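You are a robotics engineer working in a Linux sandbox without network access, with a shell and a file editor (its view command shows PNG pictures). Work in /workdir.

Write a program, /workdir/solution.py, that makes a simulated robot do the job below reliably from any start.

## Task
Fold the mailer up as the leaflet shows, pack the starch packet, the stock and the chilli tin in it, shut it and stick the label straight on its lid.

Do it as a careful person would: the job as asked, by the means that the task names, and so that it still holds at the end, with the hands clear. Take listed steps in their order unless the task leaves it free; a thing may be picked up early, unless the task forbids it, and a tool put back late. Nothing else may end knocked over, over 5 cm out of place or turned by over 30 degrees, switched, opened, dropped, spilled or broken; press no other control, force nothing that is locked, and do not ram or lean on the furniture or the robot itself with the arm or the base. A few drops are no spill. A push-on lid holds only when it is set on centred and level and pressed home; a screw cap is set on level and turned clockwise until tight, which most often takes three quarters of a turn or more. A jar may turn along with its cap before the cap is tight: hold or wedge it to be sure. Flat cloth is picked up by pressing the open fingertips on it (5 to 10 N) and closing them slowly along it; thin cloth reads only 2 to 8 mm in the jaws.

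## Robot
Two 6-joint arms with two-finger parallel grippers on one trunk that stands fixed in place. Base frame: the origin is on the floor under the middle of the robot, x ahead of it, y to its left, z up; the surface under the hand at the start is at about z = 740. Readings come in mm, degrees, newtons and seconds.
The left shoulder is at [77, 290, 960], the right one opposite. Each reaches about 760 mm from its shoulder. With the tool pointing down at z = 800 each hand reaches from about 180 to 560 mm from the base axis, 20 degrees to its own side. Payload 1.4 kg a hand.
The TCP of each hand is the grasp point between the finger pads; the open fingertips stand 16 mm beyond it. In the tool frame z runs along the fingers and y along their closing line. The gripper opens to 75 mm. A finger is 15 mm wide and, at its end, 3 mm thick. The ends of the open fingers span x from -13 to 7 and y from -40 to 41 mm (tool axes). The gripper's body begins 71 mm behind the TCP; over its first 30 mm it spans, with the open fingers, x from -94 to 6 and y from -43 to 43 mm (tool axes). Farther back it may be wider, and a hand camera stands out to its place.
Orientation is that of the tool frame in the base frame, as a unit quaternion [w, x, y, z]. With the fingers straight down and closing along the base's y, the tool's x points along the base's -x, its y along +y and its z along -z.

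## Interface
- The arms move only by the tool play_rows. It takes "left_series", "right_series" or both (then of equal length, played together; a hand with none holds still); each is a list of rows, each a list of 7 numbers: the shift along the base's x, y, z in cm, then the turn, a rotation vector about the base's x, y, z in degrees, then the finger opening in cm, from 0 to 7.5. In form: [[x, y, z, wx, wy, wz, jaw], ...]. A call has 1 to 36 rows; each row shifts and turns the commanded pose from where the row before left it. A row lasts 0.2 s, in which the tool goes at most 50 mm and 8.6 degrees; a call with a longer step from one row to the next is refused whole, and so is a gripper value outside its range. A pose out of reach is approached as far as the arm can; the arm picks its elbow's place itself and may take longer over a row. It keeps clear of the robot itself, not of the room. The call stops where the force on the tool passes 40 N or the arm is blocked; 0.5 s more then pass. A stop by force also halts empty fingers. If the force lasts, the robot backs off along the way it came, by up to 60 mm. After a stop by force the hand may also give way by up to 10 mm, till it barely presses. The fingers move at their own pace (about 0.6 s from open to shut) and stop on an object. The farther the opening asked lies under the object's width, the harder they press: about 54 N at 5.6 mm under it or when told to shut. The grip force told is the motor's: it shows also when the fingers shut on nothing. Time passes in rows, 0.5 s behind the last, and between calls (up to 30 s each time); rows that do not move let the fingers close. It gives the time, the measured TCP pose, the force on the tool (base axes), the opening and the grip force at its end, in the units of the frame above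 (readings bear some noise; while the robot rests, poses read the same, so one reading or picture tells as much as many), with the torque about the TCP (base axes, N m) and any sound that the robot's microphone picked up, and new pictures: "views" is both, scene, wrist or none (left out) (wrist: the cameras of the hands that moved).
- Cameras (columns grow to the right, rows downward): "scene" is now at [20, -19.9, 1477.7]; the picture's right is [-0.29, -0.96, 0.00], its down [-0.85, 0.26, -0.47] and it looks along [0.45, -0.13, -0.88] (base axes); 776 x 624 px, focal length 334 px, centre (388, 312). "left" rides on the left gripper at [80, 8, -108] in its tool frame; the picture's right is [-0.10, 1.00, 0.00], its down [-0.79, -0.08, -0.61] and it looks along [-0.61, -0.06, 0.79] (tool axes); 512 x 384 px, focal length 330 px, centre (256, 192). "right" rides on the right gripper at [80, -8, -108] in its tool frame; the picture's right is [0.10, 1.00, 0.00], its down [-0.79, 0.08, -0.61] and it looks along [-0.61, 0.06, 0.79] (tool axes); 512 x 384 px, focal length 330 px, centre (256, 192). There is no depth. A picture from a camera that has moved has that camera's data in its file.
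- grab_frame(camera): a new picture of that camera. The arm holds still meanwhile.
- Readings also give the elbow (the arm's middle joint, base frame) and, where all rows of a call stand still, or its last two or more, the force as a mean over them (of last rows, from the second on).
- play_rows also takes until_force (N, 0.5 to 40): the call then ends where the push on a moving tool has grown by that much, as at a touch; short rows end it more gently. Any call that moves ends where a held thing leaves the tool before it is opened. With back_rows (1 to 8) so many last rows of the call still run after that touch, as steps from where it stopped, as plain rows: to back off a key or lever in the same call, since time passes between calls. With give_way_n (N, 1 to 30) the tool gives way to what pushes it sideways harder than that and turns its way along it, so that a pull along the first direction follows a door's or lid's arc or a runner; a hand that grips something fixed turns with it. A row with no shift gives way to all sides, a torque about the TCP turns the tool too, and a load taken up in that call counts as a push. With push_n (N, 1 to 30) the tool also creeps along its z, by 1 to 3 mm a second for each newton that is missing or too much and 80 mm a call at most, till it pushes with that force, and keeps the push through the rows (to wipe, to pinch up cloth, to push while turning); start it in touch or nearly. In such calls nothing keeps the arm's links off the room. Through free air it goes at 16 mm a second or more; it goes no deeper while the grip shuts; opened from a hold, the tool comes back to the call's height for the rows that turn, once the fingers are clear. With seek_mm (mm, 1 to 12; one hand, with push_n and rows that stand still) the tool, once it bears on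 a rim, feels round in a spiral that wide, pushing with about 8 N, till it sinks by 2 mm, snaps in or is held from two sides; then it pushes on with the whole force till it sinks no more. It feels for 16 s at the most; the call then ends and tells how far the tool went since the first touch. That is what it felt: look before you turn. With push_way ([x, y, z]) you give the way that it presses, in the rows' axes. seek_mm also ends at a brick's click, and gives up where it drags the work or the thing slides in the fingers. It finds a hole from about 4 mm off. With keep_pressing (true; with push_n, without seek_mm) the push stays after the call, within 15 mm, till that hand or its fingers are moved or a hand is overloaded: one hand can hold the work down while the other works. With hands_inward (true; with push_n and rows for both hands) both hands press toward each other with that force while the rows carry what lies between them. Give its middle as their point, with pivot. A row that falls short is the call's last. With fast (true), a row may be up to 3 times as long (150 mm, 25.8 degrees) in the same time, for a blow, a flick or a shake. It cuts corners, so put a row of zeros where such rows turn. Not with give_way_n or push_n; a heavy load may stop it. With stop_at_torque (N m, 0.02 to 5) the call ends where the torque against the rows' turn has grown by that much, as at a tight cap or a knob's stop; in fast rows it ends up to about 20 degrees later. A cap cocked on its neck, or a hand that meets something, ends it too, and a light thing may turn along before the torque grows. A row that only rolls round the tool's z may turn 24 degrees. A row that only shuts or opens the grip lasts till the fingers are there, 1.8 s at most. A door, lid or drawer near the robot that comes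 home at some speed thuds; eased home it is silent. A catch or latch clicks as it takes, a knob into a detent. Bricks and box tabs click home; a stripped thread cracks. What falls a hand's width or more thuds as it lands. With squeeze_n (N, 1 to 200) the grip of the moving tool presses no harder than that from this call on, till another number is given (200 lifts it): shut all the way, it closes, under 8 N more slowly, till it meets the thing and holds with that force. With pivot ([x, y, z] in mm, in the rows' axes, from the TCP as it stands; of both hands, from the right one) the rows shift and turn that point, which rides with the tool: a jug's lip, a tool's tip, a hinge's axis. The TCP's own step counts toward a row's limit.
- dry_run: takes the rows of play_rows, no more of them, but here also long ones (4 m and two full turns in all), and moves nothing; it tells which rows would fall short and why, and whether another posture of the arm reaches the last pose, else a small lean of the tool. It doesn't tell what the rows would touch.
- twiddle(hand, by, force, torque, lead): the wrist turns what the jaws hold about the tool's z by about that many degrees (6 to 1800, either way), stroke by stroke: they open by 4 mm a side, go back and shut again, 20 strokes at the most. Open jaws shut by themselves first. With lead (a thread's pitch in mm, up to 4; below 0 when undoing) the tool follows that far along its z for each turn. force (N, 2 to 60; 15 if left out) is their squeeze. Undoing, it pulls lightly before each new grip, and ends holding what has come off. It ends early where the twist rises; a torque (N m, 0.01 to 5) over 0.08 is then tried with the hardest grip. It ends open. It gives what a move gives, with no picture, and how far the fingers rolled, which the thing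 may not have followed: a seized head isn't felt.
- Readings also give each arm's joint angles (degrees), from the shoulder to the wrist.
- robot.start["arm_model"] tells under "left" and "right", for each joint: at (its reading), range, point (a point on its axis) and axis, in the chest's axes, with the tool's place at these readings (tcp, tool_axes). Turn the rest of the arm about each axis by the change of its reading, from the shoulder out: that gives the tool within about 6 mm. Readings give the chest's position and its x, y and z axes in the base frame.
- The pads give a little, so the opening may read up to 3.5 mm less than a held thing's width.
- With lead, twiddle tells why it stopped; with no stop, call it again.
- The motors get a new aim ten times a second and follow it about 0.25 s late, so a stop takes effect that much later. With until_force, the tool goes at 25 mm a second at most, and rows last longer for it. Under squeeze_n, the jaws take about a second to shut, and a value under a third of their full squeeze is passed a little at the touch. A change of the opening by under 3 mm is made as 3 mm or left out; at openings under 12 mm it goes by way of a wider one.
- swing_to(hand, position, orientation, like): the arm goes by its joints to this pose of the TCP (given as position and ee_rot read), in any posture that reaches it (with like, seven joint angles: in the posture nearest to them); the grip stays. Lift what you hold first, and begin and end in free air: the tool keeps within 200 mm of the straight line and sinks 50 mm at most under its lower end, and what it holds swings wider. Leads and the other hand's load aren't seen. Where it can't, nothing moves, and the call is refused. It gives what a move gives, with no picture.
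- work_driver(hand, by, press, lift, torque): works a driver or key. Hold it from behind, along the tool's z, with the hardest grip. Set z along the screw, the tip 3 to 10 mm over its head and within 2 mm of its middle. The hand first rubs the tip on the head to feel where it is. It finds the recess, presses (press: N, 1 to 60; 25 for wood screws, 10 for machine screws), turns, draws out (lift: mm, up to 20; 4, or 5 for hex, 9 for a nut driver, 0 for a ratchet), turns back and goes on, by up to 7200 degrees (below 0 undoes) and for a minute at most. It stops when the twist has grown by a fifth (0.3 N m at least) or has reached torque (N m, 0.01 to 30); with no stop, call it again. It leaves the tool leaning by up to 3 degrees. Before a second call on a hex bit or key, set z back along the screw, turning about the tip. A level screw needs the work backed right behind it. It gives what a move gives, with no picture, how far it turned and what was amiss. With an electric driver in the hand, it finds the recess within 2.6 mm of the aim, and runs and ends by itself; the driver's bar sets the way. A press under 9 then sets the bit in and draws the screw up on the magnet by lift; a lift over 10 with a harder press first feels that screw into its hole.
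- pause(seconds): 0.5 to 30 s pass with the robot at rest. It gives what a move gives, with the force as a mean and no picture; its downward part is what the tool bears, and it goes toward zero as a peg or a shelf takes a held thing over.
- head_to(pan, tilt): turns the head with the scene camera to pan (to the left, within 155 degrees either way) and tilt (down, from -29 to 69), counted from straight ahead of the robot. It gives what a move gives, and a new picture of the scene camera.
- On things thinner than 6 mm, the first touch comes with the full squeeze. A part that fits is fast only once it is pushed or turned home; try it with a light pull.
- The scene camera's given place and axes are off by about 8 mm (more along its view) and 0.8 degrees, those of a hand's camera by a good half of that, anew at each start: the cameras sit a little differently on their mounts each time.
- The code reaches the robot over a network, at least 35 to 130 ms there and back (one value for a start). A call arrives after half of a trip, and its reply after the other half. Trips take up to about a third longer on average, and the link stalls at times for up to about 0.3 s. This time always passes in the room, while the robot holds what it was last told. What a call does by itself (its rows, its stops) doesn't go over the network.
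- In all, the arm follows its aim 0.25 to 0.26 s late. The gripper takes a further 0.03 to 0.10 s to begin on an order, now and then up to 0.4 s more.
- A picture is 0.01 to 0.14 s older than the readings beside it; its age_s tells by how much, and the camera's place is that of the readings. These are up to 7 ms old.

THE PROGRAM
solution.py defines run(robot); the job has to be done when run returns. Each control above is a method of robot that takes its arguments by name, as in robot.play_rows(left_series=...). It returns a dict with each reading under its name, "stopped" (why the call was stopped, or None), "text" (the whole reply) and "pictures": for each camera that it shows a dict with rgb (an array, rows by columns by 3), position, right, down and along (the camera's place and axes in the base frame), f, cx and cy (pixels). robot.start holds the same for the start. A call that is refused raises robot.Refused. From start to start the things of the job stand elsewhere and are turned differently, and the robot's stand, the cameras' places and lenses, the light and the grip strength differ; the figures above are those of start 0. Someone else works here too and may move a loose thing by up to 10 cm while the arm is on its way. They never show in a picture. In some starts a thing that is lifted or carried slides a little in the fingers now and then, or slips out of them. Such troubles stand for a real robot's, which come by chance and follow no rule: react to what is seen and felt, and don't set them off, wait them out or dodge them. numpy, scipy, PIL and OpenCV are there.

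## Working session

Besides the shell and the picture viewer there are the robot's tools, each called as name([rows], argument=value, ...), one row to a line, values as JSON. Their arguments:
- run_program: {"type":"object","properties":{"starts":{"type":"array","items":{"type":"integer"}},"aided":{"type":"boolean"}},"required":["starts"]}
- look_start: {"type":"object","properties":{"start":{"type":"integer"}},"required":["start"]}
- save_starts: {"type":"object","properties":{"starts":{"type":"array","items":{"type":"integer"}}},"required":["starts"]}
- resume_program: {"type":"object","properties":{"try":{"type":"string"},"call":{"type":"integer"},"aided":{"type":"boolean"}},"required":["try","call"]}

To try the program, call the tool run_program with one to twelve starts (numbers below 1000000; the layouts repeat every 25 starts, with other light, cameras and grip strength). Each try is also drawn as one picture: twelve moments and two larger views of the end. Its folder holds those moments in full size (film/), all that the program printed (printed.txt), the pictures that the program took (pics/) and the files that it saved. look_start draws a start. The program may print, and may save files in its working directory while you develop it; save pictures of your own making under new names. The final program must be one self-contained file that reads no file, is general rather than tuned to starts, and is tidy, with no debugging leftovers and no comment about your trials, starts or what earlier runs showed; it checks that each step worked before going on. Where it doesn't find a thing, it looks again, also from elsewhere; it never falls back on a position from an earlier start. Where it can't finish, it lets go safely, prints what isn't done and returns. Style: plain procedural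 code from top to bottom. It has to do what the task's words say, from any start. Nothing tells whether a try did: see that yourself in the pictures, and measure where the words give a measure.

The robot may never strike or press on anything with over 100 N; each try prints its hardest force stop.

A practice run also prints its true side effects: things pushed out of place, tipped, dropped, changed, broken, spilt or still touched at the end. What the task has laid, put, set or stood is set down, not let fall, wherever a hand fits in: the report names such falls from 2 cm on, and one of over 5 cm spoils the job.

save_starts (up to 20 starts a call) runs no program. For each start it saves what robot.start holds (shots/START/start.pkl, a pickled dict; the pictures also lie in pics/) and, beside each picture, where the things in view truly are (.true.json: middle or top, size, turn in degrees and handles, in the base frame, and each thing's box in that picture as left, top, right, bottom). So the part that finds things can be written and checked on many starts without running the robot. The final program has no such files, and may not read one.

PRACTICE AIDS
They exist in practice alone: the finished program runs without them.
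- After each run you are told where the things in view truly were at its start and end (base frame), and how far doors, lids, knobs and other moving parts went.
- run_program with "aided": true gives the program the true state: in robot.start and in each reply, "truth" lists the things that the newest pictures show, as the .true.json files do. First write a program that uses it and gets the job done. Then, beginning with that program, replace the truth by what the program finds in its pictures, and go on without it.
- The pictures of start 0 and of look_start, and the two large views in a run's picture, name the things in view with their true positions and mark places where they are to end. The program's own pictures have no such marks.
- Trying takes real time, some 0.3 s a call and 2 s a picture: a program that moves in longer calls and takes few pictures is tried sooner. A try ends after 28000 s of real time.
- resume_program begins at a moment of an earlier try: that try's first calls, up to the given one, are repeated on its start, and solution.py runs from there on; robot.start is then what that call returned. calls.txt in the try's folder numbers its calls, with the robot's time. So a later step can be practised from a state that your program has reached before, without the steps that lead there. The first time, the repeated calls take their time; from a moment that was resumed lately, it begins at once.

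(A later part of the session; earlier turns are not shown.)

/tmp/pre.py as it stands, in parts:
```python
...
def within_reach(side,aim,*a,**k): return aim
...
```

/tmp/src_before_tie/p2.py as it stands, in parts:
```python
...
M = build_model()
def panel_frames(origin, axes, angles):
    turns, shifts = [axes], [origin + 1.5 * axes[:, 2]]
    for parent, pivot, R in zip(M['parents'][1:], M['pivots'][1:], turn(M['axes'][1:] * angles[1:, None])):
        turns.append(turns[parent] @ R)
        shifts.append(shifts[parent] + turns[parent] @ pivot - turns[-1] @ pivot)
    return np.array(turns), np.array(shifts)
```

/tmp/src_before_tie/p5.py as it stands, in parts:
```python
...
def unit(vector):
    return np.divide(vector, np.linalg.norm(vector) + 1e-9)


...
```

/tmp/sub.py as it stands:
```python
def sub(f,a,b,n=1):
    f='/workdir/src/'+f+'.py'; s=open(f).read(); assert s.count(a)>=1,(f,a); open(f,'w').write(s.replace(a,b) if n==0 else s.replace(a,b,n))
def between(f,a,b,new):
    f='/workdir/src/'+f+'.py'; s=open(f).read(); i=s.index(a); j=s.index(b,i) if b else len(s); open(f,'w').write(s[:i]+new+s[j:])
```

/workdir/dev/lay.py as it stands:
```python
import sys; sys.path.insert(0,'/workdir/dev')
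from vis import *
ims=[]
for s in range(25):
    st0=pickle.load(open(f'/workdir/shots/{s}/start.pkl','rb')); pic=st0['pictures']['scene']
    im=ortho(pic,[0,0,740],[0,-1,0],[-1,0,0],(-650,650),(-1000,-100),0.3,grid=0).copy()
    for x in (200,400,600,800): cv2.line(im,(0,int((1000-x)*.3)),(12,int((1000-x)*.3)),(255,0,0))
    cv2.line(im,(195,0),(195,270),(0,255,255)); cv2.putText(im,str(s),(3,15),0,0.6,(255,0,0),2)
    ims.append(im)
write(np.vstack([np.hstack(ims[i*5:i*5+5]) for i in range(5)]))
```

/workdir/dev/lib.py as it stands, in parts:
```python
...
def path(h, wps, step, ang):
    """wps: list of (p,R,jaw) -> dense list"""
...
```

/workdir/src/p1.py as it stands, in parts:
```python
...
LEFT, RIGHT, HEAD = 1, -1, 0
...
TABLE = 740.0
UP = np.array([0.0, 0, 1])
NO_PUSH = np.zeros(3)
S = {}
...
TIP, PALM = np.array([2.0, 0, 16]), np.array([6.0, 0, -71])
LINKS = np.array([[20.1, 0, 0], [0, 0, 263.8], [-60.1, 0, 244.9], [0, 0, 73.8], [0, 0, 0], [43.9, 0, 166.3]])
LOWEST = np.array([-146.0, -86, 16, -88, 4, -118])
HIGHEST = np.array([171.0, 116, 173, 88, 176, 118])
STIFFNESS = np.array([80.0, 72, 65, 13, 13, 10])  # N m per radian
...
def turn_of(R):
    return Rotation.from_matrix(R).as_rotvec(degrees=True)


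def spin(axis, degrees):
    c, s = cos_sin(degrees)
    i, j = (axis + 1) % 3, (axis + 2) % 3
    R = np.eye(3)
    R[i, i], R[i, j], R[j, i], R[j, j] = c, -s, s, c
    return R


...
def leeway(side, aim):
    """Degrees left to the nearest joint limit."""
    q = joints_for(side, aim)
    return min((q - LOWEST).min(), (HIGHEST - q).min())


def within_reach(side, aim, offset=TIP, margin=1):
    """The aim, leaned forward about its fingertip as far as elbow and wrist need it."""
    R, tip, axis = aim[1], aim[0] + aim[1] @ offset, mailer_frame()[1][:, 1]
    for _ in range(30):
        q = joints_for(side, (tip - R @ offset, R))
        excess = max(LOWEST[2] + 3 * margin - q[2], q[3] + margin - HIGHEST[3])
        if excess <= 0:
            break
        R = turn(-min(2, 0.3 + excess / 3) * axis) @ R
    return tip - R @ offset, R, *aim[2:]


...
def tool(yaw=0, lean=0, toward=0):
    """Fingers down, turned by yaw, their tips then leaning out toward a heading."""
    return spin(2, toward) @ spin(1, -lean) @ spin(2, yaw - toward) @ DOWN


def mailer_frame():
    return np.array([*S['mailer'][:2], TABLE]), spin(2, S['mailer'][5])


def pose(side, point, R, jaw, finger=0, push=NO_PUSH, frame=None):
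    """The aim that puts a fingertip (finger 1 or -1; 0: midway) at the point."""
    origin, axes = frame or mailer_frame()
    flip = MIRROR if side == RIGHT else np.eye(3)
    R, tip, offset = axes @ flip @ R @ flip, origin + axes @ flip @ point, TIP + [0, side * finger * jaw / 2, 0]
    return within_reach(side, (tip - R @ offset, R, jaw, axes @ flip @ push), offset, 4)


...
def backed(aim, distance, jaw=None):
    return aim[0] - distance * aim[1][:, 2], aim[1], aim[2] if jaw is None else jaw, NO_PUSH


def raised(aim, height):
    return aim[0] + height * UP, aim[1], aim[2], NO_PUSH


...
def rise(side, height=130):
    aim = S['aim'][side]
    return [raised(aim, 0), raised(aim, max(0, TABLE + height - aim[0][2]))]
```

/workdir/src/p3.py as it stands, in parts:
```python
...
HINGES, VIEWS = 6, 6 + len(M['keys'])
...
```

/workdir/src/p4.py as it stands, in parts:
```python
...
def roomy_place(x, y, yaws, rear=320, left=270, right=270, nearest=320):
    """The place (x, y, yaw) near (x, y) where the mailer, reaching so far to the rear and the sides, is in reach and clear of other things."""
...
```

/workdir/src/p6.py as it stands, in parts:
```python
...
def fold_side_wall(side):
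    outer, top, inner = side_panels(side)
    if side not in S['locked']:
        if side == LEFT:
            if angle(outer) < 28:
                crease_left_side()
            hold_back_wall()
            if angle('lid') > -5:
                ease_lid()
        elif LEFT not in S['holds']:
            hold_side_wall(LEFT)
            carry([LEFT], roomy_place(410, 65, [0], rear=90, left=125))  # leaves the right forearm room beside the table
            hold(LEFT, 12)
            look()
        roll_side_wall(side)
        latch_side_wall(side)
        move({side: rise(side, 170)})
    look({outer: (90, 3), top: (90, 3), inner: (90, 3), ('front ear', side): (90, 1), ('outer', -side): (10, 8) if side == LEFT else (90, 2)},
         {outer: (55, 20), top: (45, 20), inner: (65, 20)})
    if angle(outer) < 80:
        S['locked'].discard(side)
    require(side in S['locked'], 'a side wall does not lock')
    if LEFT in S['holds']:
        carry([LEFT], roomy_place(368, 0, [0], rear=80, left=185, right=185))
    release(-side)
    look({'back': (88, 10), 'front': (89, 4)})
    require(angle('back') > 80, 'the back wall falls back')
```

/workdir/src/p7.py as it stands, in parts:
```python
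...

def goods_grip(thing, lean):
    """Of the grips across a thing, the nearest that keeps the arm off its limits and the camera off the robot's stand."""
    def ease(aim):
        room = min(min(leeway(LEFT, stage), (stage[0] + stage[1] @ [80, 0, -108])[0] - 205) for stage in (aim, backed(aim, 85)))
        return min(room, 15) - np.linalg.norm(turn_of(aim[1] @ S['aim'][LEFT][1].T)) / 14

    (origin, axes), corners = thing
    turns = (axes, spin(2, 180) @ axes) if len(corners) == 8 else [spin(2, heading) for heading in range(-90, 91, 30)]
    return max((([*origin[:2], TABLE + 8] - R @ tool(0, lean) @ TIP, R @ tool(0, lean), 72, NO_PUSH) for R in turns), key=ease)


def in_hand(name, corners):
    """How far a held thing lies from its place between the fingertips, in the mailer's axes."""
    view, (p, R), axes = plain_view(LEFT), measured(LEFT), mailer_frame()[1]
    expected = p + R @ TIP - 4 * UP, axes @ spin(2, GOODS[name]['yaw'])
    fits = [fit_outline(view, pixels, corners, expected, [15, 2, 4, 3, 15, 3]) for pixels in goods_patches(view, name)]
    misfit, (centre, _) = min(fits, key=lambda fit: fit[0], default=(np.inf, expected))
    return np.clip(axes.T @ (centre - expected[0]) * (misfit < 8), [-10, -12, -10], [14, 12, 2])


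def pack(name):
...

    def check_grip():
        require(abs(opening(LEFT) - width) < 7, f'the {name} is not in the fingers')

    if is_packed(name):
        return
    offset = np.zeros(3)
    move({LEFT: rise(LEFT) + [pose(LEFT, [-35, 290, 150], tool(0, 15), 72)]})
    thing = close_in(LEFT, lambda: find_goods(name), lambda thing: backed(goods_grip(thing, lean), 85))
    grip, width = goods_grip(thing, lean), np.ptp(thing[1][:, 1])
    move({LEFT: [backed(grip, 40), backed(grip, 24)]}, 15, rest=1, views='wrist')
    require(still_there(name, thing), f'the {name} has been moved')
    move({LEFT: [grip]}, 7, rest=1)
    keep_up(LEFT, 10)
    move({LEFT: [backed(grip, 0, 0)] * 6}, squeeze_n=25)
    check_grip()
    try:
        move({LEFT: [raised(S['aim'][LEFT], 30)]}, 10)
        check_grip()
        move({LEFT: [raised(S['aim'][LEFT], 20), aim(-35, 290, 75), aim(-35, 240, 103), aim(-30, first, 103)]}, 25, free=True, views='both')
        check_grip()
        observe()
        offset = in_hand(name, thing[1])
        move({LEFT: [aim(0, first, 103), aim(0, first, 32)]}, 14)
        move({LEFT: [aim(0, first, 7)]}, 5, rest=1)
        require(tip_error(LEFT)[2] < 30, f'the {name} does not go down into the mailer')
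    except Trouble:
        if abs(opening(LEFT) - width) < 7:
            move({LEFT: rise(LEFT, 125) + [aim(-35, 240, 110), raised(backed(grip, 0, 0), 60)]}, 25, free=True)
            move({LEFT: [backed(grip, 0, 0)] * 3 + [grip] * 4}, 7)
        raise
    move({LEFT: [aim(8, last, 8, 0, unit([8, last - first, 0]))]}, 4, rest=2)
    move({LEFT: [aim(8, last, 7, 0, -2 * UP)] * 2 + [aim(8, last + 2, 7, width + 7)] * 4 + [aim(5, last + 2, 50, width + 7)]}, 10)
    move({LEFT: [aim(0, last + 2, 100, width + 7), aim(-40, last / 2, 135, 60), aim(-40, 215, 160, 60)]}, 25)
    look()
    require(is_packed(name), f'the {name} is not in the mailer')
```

```bash
cd /workdir && python3 - <<'E'
import sys; sys.path.insert(0,'/tmp')
from sub import *
sub('p1',"LOWEST = np.array([-146.0, -86, 16, -88, 4, -118])\nHIGHEST = np.array([171.0, 116, 173, 88, 176, 118])","LOWEST = np.array([-146.0, -86, 40, -88, 4, -118])  # with a straighter elbow the arm shakes\nHIGHEST = np.array([171.0, 116, 173, 86, 176, 118])")
sub('p1',"LOWEST[2] + 3 * margin","LOWEST[2] + 2 * margin")
between('p7','def goods_grip','def in_hand','''def goods_lookout(grip):
    return within_reach(LEFT, (grip[0] + 52 * unit(grip[1][:, 0] * [1, 1, 0]) + 60 * UP, *grip[1:]), margin=4)


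def goods_grip(thing, lean):
    """Of the grips across a thing, the nearest that keeps the arm off its limits and the camera off the mailer and the robot's stand."""
    def grip(R):
        aim = within_reach(LEFT, ([*origin[:2], TABLE + 8] - R @ TIP, R, 72 - 10 * (S['tries'] % 2), NO_PUSH), margin=4)
        return raised(aim, 30 * abs(aim[1][2, 1]))

    def ease(aim):
        rooms = [15]
        for stage in (aim, goods_lookout(aim)):
            camera = stage[0] + stage[1] @ [80, 8, -108]
            rooms += [3 * leeway(LEFT, stage), camera[0] - 205, np.linalg.norm(card - camera, axis=1).min() - 45]
        return min(rooms) - 80 * abs(aim[1][2, 1]) - np.linalg.norm(turn_of(aim[1] @ S['aim'][LEFT][1].T)) / 14

    (origin, axes), corners = thing
    turns, shifts = panel_frames(*mailer_frame(), S['mailer'][HINGES:])
    card = np.einsum('nij,nj->ni', turns[M['panel']], M['points']) + shifts[M['panel']]
    ways = (axes, spin(2, 180) @ axes) if len(corners) == 8 else [spin(2, heading) for heading in range(-90, 91, 30)]
    return max((grip(R @ tool(0, lean)) for R in ways), key=ease)


''')
sub('p7',"lambda thing: backed(goods_grip(thing, lean), 85))","lambda thing: goods_lookout(goods_grip(thing, lean)))")
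sub('p7',"[raised(S['aim'][LEFT], 20), aim(-35, 290, 75), aim(-35, 240, 103), aim(-30, first, 103)]","[raised(S['aim'][LEFT], 20), pose(LEFT, [-35, 300, 75], tool(0, lean), 0), aim(-35, 240, 103), aim(-30, first, 103)]")
sub('p7',"rise(LEFT, 125) + [aim(-35, 240, 110), raised(backed(grip, 0, 0), 60)]","rise(LEFT, 125) + [pose(LEFT, [-35, 260, 110], tool(0, lean), 0), raised(backed(grip, 0, 0), 60)]")
sub('p6',"roomy_place(368, 0, [0], rear=80, left=185, right=185)","roomy_place(368, -25, [0], rear=80, left=185, right=185)")
E
cat /tmp/t3.py /tmp/lay.py; cat /tmp/h1.py /tmp/t4.py
```

```text
import sys; sys.path.insert(0,'/workdir/src'); sys.path.insert(0,'/tmp')
from off import *
from lay import *
S.update(errors=np.zeros((3,12)),mailer=np.zeros(VIEWS))
for k in range(25):
    T=layout(k); s=f'{k:2d} '
    for n in ('starch packet','stock'):
        c=np.array(T[n]['centre']); h=T[n]['yaw']+180
        s+=f" | {n[:3]} {c[:2].astype(int)} {h-90:+3.0f}"
        for d in (0,-180):
            for lean in (26,15):
                R=spin(2,h+d)@tool(0,lean); a=([*c[:2],TABLE+8]-R@TIP,R,72,NO_PUSH)
                b=within_reach(LEFT,a,TIP,4); b2=within_reach(LEFT,backed(a,85),TIP,4)
                s+=f" {np.linalg.norm(turn_of(b[1]@R.T)):2.0f},{np.linalg.norm(turn_of(b2[1]@R.T)):2.0f}/{leeway(LEFT,b):3.0f}"
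            s+=' :'
    print(s)
import json,glob
def layout(k):
    T={}
    for f in glob.glob(f'/workdir/shots/{k}/pics/*.true.json'):
        j=json.load(open(f))
        for t in (j if isinstance(j,list) else j.get('things',j.get('truth'))): T[t['name']]=t
    return T
import sys; sys.path.insert(0,'/workdir/src')
from off import *
G=pickle.load(open('/tmp/gset.pkl','rb')); ims=[]
for o in G:
    if not re.match(r'stick_label:\d+$',o['where']) or 'left' not in o['r']['pictures']: continue
    S.update(reply=o['r'],errors=o['errors'],warm=o['warm'],label=np.array([[0, 1, 0], [0, 0, 1], [1, 0, 0]]))
    view,(p,R)=plain_view(LEFT),measured(RIGHT); im=view['rgb'].copy()
    axes = R @ S['label'] @ spin(1, 4); ex=p + R @ TIP + 36 * axes[:, 0], axes
    for c in patches(white(view)): cv2.polylines(im,[c],True,(255,255,0),1)
    def draw(f,col): cv2.polylines(im,[cv2.convexHull(project(view,f[0]+LABEL@f[1].T).astype(np.int32))],True,col,1)
    draw(ex,(0,0,255)); f=held_label()
    if f: draw(f,(255,0,0)); print(o['run'],o['n'],axes.T@(f[0]-ex[0]),turn_of(axes.T@f[1]))
    cv2.putText(im,f"{o['run']} {o['n']}",(2,375),0,.6,(255,0,255),2); ims.append(cv2.resize(im,None,fx=.7,fy=.7,interpolation=cv2.INTER_AREA))
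write(grid(ims,4))
import sys; sys.path.insert(0,'/workdir/src'); sys.path.insert(0,'/tmp')
from off import *
from lay import *
L=load('083_start114')
for e in L:
    if e['n'] in (321,322):
        S['reply']=e['r']; q=inverse(RIGHT,*read_pose(RIGHT)); print(q,forward(RIGHT,q)[2][2:5].round(),forward(RIGHT,q)[0])
        q=inverse(RIGHT,*e['aim'][RIGHT][:2]); print('aim',q,forward(RIGHT,q)[2][2:5].round())
S.update(errors=np.zeros((3,12)),mailer=np.zeros(VIEWS))
for k in range(25):
    T=layout(k); c=np.array(T['label']['centre']); h=T['label']['yaw']+90
    def aim(along,up,lean,dy=0):
        R=spin(2,h+dy)@tool(-90,lean); return c+spin(2,h)@[along,0,up]-R@TIP,R
    s=f'{k:2d} {c[:2].astype(int)} {h:+3.0f} '
    for way in ((55,0),(45,0),(50,-8),(45,-8),(42,-14),(45,8)):
        a=aim(-66,-10,*way); q=inverse(RIGHT,*a); P=forward(RIGHT,q)[2]; s+=f" | {leeway(RIGHT,aim(-45,0,*way)):3.0f} {P[3,1]:4.0f} {P[4,1]:4.0f}"
    print(s)
print('lay')
for yaw in (5,10,15,20,25,30,35,40):
    s=f'{yaw}'
    for x in (375,390,410):
        S['mailer'][[0,1,5]]=x,-15,yaw; lab=np.array([[0, 1, 0], [0, 0, 1], [1, 0, 0]]); s+=' |'
        for slope in (30,35,40,45):
            s+=f" {leeway(RIGHT,pose(RIGHT,[-50,15,84],MIRROR @ spin(1, slope) @ lab.T @ MIRROR,0)):3.0f}"
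    print(s,inverse(RIGHT,*pose(RIGHT,[-50,15,84],MIRROR @ spin(1, 30) @ lab.T @ MIRROR,0)[:2]))
```

```bash
cd /workdir && wc -l src/*.py && cat src/p1.py src/p9.py
```

```text
    5 src/build.py
  102 src/dev.py
   21 src/m.py
   30 src/off.py
  252 src/p1.py
   63 src/p2.py
  284 src/p3.py
  129 src/p4.py
  296 src/p5.py
  178 src/p6.py
  196 src/p7.py
  267 src/p8.py
   70 src/p9.py
   22 src/v.py
   15 src/ve.py
 1930 total
"""Folds the mailer, packs it, shuts it and labels it.

Lengths are in mm, angles in degrees, forces in N. The mailer's frame has its origin on the table under the middle
of the base, u toward the lid, v to the left and z up. Hand poses are written for the left hand in that frame and are
mirrored for the right one. An aim is (TCP, tool axes, jaw opening, force that the fingertips are to exert).
"""
import re
from contextlib import suppress

import cv2
import numpy as np
from scipy.optimize import least_squares
from scipy.spatial.transform import Rotation

LEFT, RIGHT, HEAD = 1, -1, 0
HANDS = (LEFT, RIGHT)
NAME = {LEFT: 'left', RIGHT: 'right', HEAD: 'scene'}
TABLE = 740.0
UP = np.array([0.0, 0, 1])
NO_PUSH = np.zeros(3)
S = {}


class Trouble(Exception):
    """A step did not go as planned."""


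def require(condition, complaint):
    if not condition:
        raise Trouble(complaint)


# ---------------------------------------------------------------- arms

DOWN = np.diag([-1.0, 1.0, -1.0])
MIRROR = np.diag([1.0, -1.0, 1.0])
TIP, PALM = np.array([2.0, 0, 16]), np.array([6.0, 0, -71])
LINKS = np.array([[20.1, 0, 0], [0, 0, 263.8], [-60.1, 0, 244.9], [0, 0, 73.8], [0, 0, 0], [43.9, 0, 166.3]])
LOWEST = np.array([-146.0, -86, 40, -88, 4, -118])  # with a straighter elbow the arm shakes
HIGHEST = np.array([171.0, 116, 173, 86, 176, 118])
STIFFNESS = np.array([80.0, 72, 65, 13, 13, 10])  # N m per radian
DEAD_BAND = np.array([0.18, 0.62, 0.4, 0.25, 0.3, 0.3])


def cos_sin(degrees):
    return np.cos(np.radians(degrees)), np.sin(np.radians(degrees))


def turn(vector):
    return Rotation.from_rotvec(vector, degrees=True).as_matrix()


def turn_of(R):
    return Rotation.from_matrix(R).as_rotvec(degrees=True)


def spin(axis, degrees):
    c, s = cos_sin(degrees)
    i, j = (axis + 1) % 3, (axis + 2) % 3
    R = np.eye(3)
    R[i, i], R[i, j], R[j, i], R[j, j] = c, -s, s, c
    return R


def forward(side, q):
    """TCP and tool axes at these joint angles, with a point on each joint's axis and that axis."""
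    p, R, points, axes = np.array([60.0, side * 300, 959.8]), np.eye(3), [], []
    for angle, axis, sign, link in zip(q - [0, 0, 0, 0, 90, 0], (2, 1, 1, 1, 0, 2), (-side, 1, 1, 1, -side, -side), LINKS):
        points.append(p)
        axes.append(sign * R[:, axis])
        R = R @ spin(axis, sign * angle)
        p = p + R @ link
    return p, R, np.array(points), np.array(axes)


def inverse(side, p, R):
    wrist = p - R @ LINKS[5] - [60, side * 300, 959.8]
    heading = np.degrees(np.arctan2(wrist[1], wrist[0]))
    local = spin(2, -heading) @ R
    pitch = np.degrees(np.arctan2(local[0, 2], local[2, 2])) % 360
    swing = np.degrees(np.arcsin(np.clip(local[1, 2], -1, 1)))
    rest = spin(0, swing) @ spin(1, -pitch) @ local
    roll = np.degrees(np.arctan2(rest[1, 0], rest[0, 0]))
    c, s = cos_sin(pitch)
    out, up = np.hypot(wrist[0], wrist[1]) - 20.1 - 73.8 * s, wrist[2] - 73.8 * c
    upper, lower = 263.8, np.hypot(60.1, 244.9)
    bend = np.arccos(np.clip((out ** 2 + up ** 2 - upper ** 2 - lower ** 2) / (2 * upper * lower), -1, 1))
    shoulder = np.degrees(np.arctan2(out, up) - np.arctan2(lower * np.sin(bend), upper + lower * np.cos(bend)))
    elbow = np.degrees(bend + np.arctan2(60.1, 244.9))
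    return np.array([-side * heading, shoulder, elbow, pitch - shoulder - elbow, 90 + side * swing, -side * roll])


def read_pose(side):
    w, x, y, z = S['reply'][NAME[side] + '_ee_rot']
    return np.array(S['reply'][NAME[side] + '_position'], float), Rotation.from_quat([x, y, z, w]).as_matrix()


def opening(side):
    return S['reply'][NAME[side] + '_width']


def true_pose(side, q, errors):
    """Where a hand is at these joint readings, given the errors of the joints (6), the camera's mount (6) and the shoulder's place (3)."""
    p, R = forward(side, q + errors[:6])[:2]
    return p + errors[12:], R


def joints_for(side, aim):
    """The joint readings at which the hand is truly at the aim."""
    return inverse(side, aim[0] - S['errors'][side][12:], aim[1]) - S['errors'][side][:6]


def measured(side):
    return true_pose(side, inverse(side, *read_pose(side)), S['errors'][side])


def leeway(side, aim):
    """Degrees left to the nearest joint limit."""
    q = joints_for(side, aim)
    return min((q - LOWEST).min(), (HIGHEST - q).min())


def within_reach(side, aim, offset=TIP, margin=1):
    """The aim, leaned forward about its fingertip as far as elbow and wrist need it."""
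    R, tip, axis = aim[1], aim[0] + aim[1] @ offset, mailer_frame()[1][:, 1]
    for _ in range(30):
        q = joints_for(side, (tip - R @ offset, R))
        excess = max(LOWEST[2] + 2 * margin - q[2], q[3] + margin - HIGHEST[3])
        if excess <= 0:
            break
        R = turn(-min(2, 0.3 + excess / 3) * axis) @ R
    return tip - R @ offset, R, *aim[2:]


def tip_error(side):
    (p, R), aim = measured(side), S['aim'][side]
    return p + R @ TIP - aim[0] - aim[1] @ TIP


def rebase(side, jaw):
    S['command'][side] = read_pose(side)
    S['aim'][side] = (*measured(side), jaw, NO_PUSH)
    S['lead'][side] = np.zeros(6)


def trim(side):
    """In free air, takes what the hand lacks of its aim into the next command."""
    (p, R), wanted, command = read_pose(side), forward(side, np.clip(joints_for(side, S['aim'][side]), LOWEST, HIGHEST)), S['command'][side]
    S['command'][side] = command[0] + p - wanted[0], R @ wanted[1].T @ command[1]


def between(start, aims, speed):
    dense = []
    for aim in aims:
        (p, R, jaw, push), rotation = start, turn_of(aim[1] @ start[1].T)
        count = np.ceil(max(np.linalg.norm(aim[0] - p) / speed, np.linalg.norm(rotation) / min(7.0, 1 + speed / 2),
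                            np.linalg.norm(aim[3] - push) / max(2.0, speed / 5), 1e-3))
        for share in np.arange(1, count + 1) / count:
            dense.append((p + share * (aim[0] - p), turn(share * rotation) @ R, jaw + share * (aim[2] - jaw), push + share * (aim[3] - push)))
        start = aim
    return dense


def row_to(side, aim, contact):
    """The next row; it leads the soft joints by their dead band and by what the push bends them."""
    aim = within_reach(side, aim)
    q = joints_for(side, aim)
    S['lead'][side] = np.clip(S['lead'][side] + 2 * (q - joints_for(side, S['aim'][side])), -DEAD_BAND, DEAD_BAND)
    p, R, points, axes = forward(side, q)
    torque = np.cross(axes, (p + R @ contact - points) / 1000) @ aim[3]
    p, R = forward(side, np.clip(q + S['lead'][side] + np.degrees(torque / STIFFNESS), LOWEST, HIGHEST))[:2]
    shift, rotation = p - S['command'][side][0], turn_of(R @ S['command'][side][1].T)
    shift, rotation = shift / max(1, np.linalg.norm(shift) / 49), rotation / max(1, np.linalg.norm(rotation) / 8.5)
    S['command'][side] = S['command'][side][0] + shift, turn(rotation) @ S['command'][side][1]
    S['aim'][side] = aim
    return [*map(float, shift / 10), *map(float, rotation), float(np.clip(aim[2] / 10, 0, 7.5))]


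def move(paths, speed=35, rest=0, free=False, views='none', contact=TIP, **options):
    """Moves the hands through their lists of aims at so many mm a row. free: they end in free air."""
    dense = {side: between(S['aim'][side], aims, speed) for side, aims in paths.items()}
    done, count, short_rows = 0, max(map(len, dense.values())) + rest, 0
    while done < count:
        batch, commands, rows = range(done, min(count, done + 36)), [dict(S['command'])], {side: [] for side in dense}
        for i in batch:
            for side, aims in dense.items():
                rows[side].append(row_to(side, aims[min(i, len(aims) - 1)], contact))
            commands.append(dict(S['command']))
        reply = S['reply'] = S['robot'].play_rows(**{NAME[side] + '_series': rows[side] for side in rows}, **options, views=views if batch.stop == count else 'none')
        S['clicks'] += str(reply.get('heard')).count('click')
        done, stopped = batch.stop, reply['stopped'] or ''
        short = {side: text for side in HANDS for key, text in reply.items() if key.startswith(NAME[side] + ' hand out of reach')}
        if 'left the tool' in stopped:  # card also jumps in the jaws; the callers check what they hold
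            done = batch.start + int(re.search(r'\d+', stopped).group())
            count = max(count, done + 2)
            for side in HANDS:
                S['command'][side] = read_pose(side)
                dense.setdefault(side, [S['aim'][side]])
        elif stopped or short:
            row, lack = (float(re.search(pattern, ' '.join(short.values()) + ' row 0 by 99').group(1)) for pattern in (r'row (\d+)', r'by (\d+)'))
            short_rows += 1
            if stopped or lack > 15 or short_rows > 4:
                for side in HANDS if stopped else paths:
                    rebase(side, 0 if S['aim'][side][2] == 0 and reply[NAME[side] + '_finger_force'] > 5 else opening(side))
                raise Trouble(stopped or 'a pose is out of reach')
            done, S['command'] = batch.start + int(row), commands[int(row)]  # a row that falls a little short only ends the call
            count = max(count, done + (views != 'none' and not reply['pictures']))
            for side in short:
                S['command'][side] = commands[int(row) - 1][side] if S['aim'][side][3].any() else read_pose(side)
    for side in paths if free else ():
        trim(side)


def tool(yaw=0, lean=0, toward=0):
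    """Fingers down, turned by yaw, their tips then leaning out toward a heading."""
    return spin(2, toward) @ spin(1, -lean) @ spin(2, yaw - toward) @ DOWN


def mailer_frame():
    return np.array([*S['mailer'][:2], TABLE]), spin(2, S['mailer'][5])


def pose(side, point, R, jaw, finger=0, push=NO_PUSH, frame=None):
    """The aim that puts a fingertip (finger 1 or -1; 0: midway) at the point."""
    origin, axes = frame or mailer_frame()
    flip = MIRROR if side == RIGHT else np.eye(3)
    R, tip, offset = axes @ flip @ R @ flip, origin + axes @ flip @ point, TIP + [0, side * finger * jaw / 2, 0]
    return within_reach(side, (tip - R @ offset, R, jaw, axes @ flip @ push), offset, 4)


def pressing(aim, force):
    return (*aim[:3], -force * UP)


def backed(aim, distance, jaw=None):
    return aim[0] - distance * aim[1][:, 2], aim[1], aim[2] if jaw is None else jaw, NO_PUSH


def raised(aim, height):
    return aim[0] + height * UP, aim[1], aim[2], NO_PUSH


def swung(aim, point, vector, force=0):
    """The aim turned about a point; point and rotation vector are in the mailer's frame."""
    origin, axes = mailer_frame()
    centre, R = origin + axes @ point, turn(axes @ vector)
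    return centre + R @ (aim[0] - centre), R @ aim[1], aim[2], -force * UP


def rise(side, height=130):
    aim = S['aim'][side]
    return [raised(aim, 0), raised(aim, max(0, TABLE + height - aim[0][2]))]


# ---------------------------------------------------------------- the job

def both(name):
    return [(name, side) for side in HANDS]


# what is to be done, the step that does it, and the creases that may have moved when it goes wrong
STEPS = [('find the blank', survey, []),
         ('lay the blank straight', align_blank, []),
         ('fold the left back ear', lambda: fold_back_ear(LEFT), both('back ear')),
         ('fold the right back ear', lambda: fold_back_ear(RIGHT), both('back ear')),
         ('raise the back wall', raise_back_wall, ['back']),
         ('raise the front wall', raise_front_wall, ['front', 'back']),
         ('fold the front ears', fold_front_ears, both('front ear')),
         ('fold the left side wall', lambda: fold_side_wall(LEFT), ['back'] + side_panels(LEFT)),
         ('fold the right side wall', lambda: fold_side_wall(RIGHT), side_panels(RIGHT)),
         ('pack the starch packet', lambda: pack('starch packet'), ['lid']),
         ('pack the stock', lambda: pack('stock'), ['lid']),
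         ('pack the chilli tin', lambda: pack('chilli tin'), ['lid']),
         ('fold the wings', fold_right_wing, ['lid'] + both('wing')),
         ('bend the tuck flap', bend_tuck, ['tuck']),
         ('shut the lid', shut_lid, ['lid', 'tuck']),
         ('turn the mailer', turn_mailer, []),
         ('stick the label on', stick_label, [])]


def recover(loose):
    """Frees the working hand, makes the other one hold the mailer again, and looks at what has become of it."""
    for side in HANDS:
        held = S['holds'].get(side)
        if held and (held[2] > 0 or opening(side) > 0.8):
            continue
        withdraw(side)
    hold_on()
    if angle('back') > 22 and angle(('outer', LEFT)) < 70 and not S['holds']:
        hold_by_side_panel(RIGHT)  # until a side wall locks, the lid's weight tips the blank back
    if 'room' in S:
        look({panel: (angle(panel), 8) for panel in loose}, {panel: (45, 28) for panel in loose}, shift=15)


def attempt(name, step, loose):
    for S['tries'] in range(5):
        try:
            if S['tries']:
                recover(loose)
            step()
            return True
        except (Trouble, S['robot'].Refused) as trouble:
            print(f'{name}: {trouble}')
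    return False


def begin(robot):
    S.update(robot=robot, reply=robot.start, command={}, aim={}, lead={}, warm={}, holds={}, locked=set(), label=None, clicks=0, errors=np.zeros((3, 15)),
             mailer=np.zeros(VIEWS), random=np.random.default_rng(0))
    for side in HANDS:
        rebase(side, opening(side))


def run(robot):
    begin(robot)
    for number, step in enumerate(STEPS):
        if not attempt(*step):
            for side in HANDS:
                withdraw(side)
            print('Not done:', ', '.join(name for name, *_ in STEPS[number:]))
            return
    print('The mailer is folded, packed, shut and labelled.')
```

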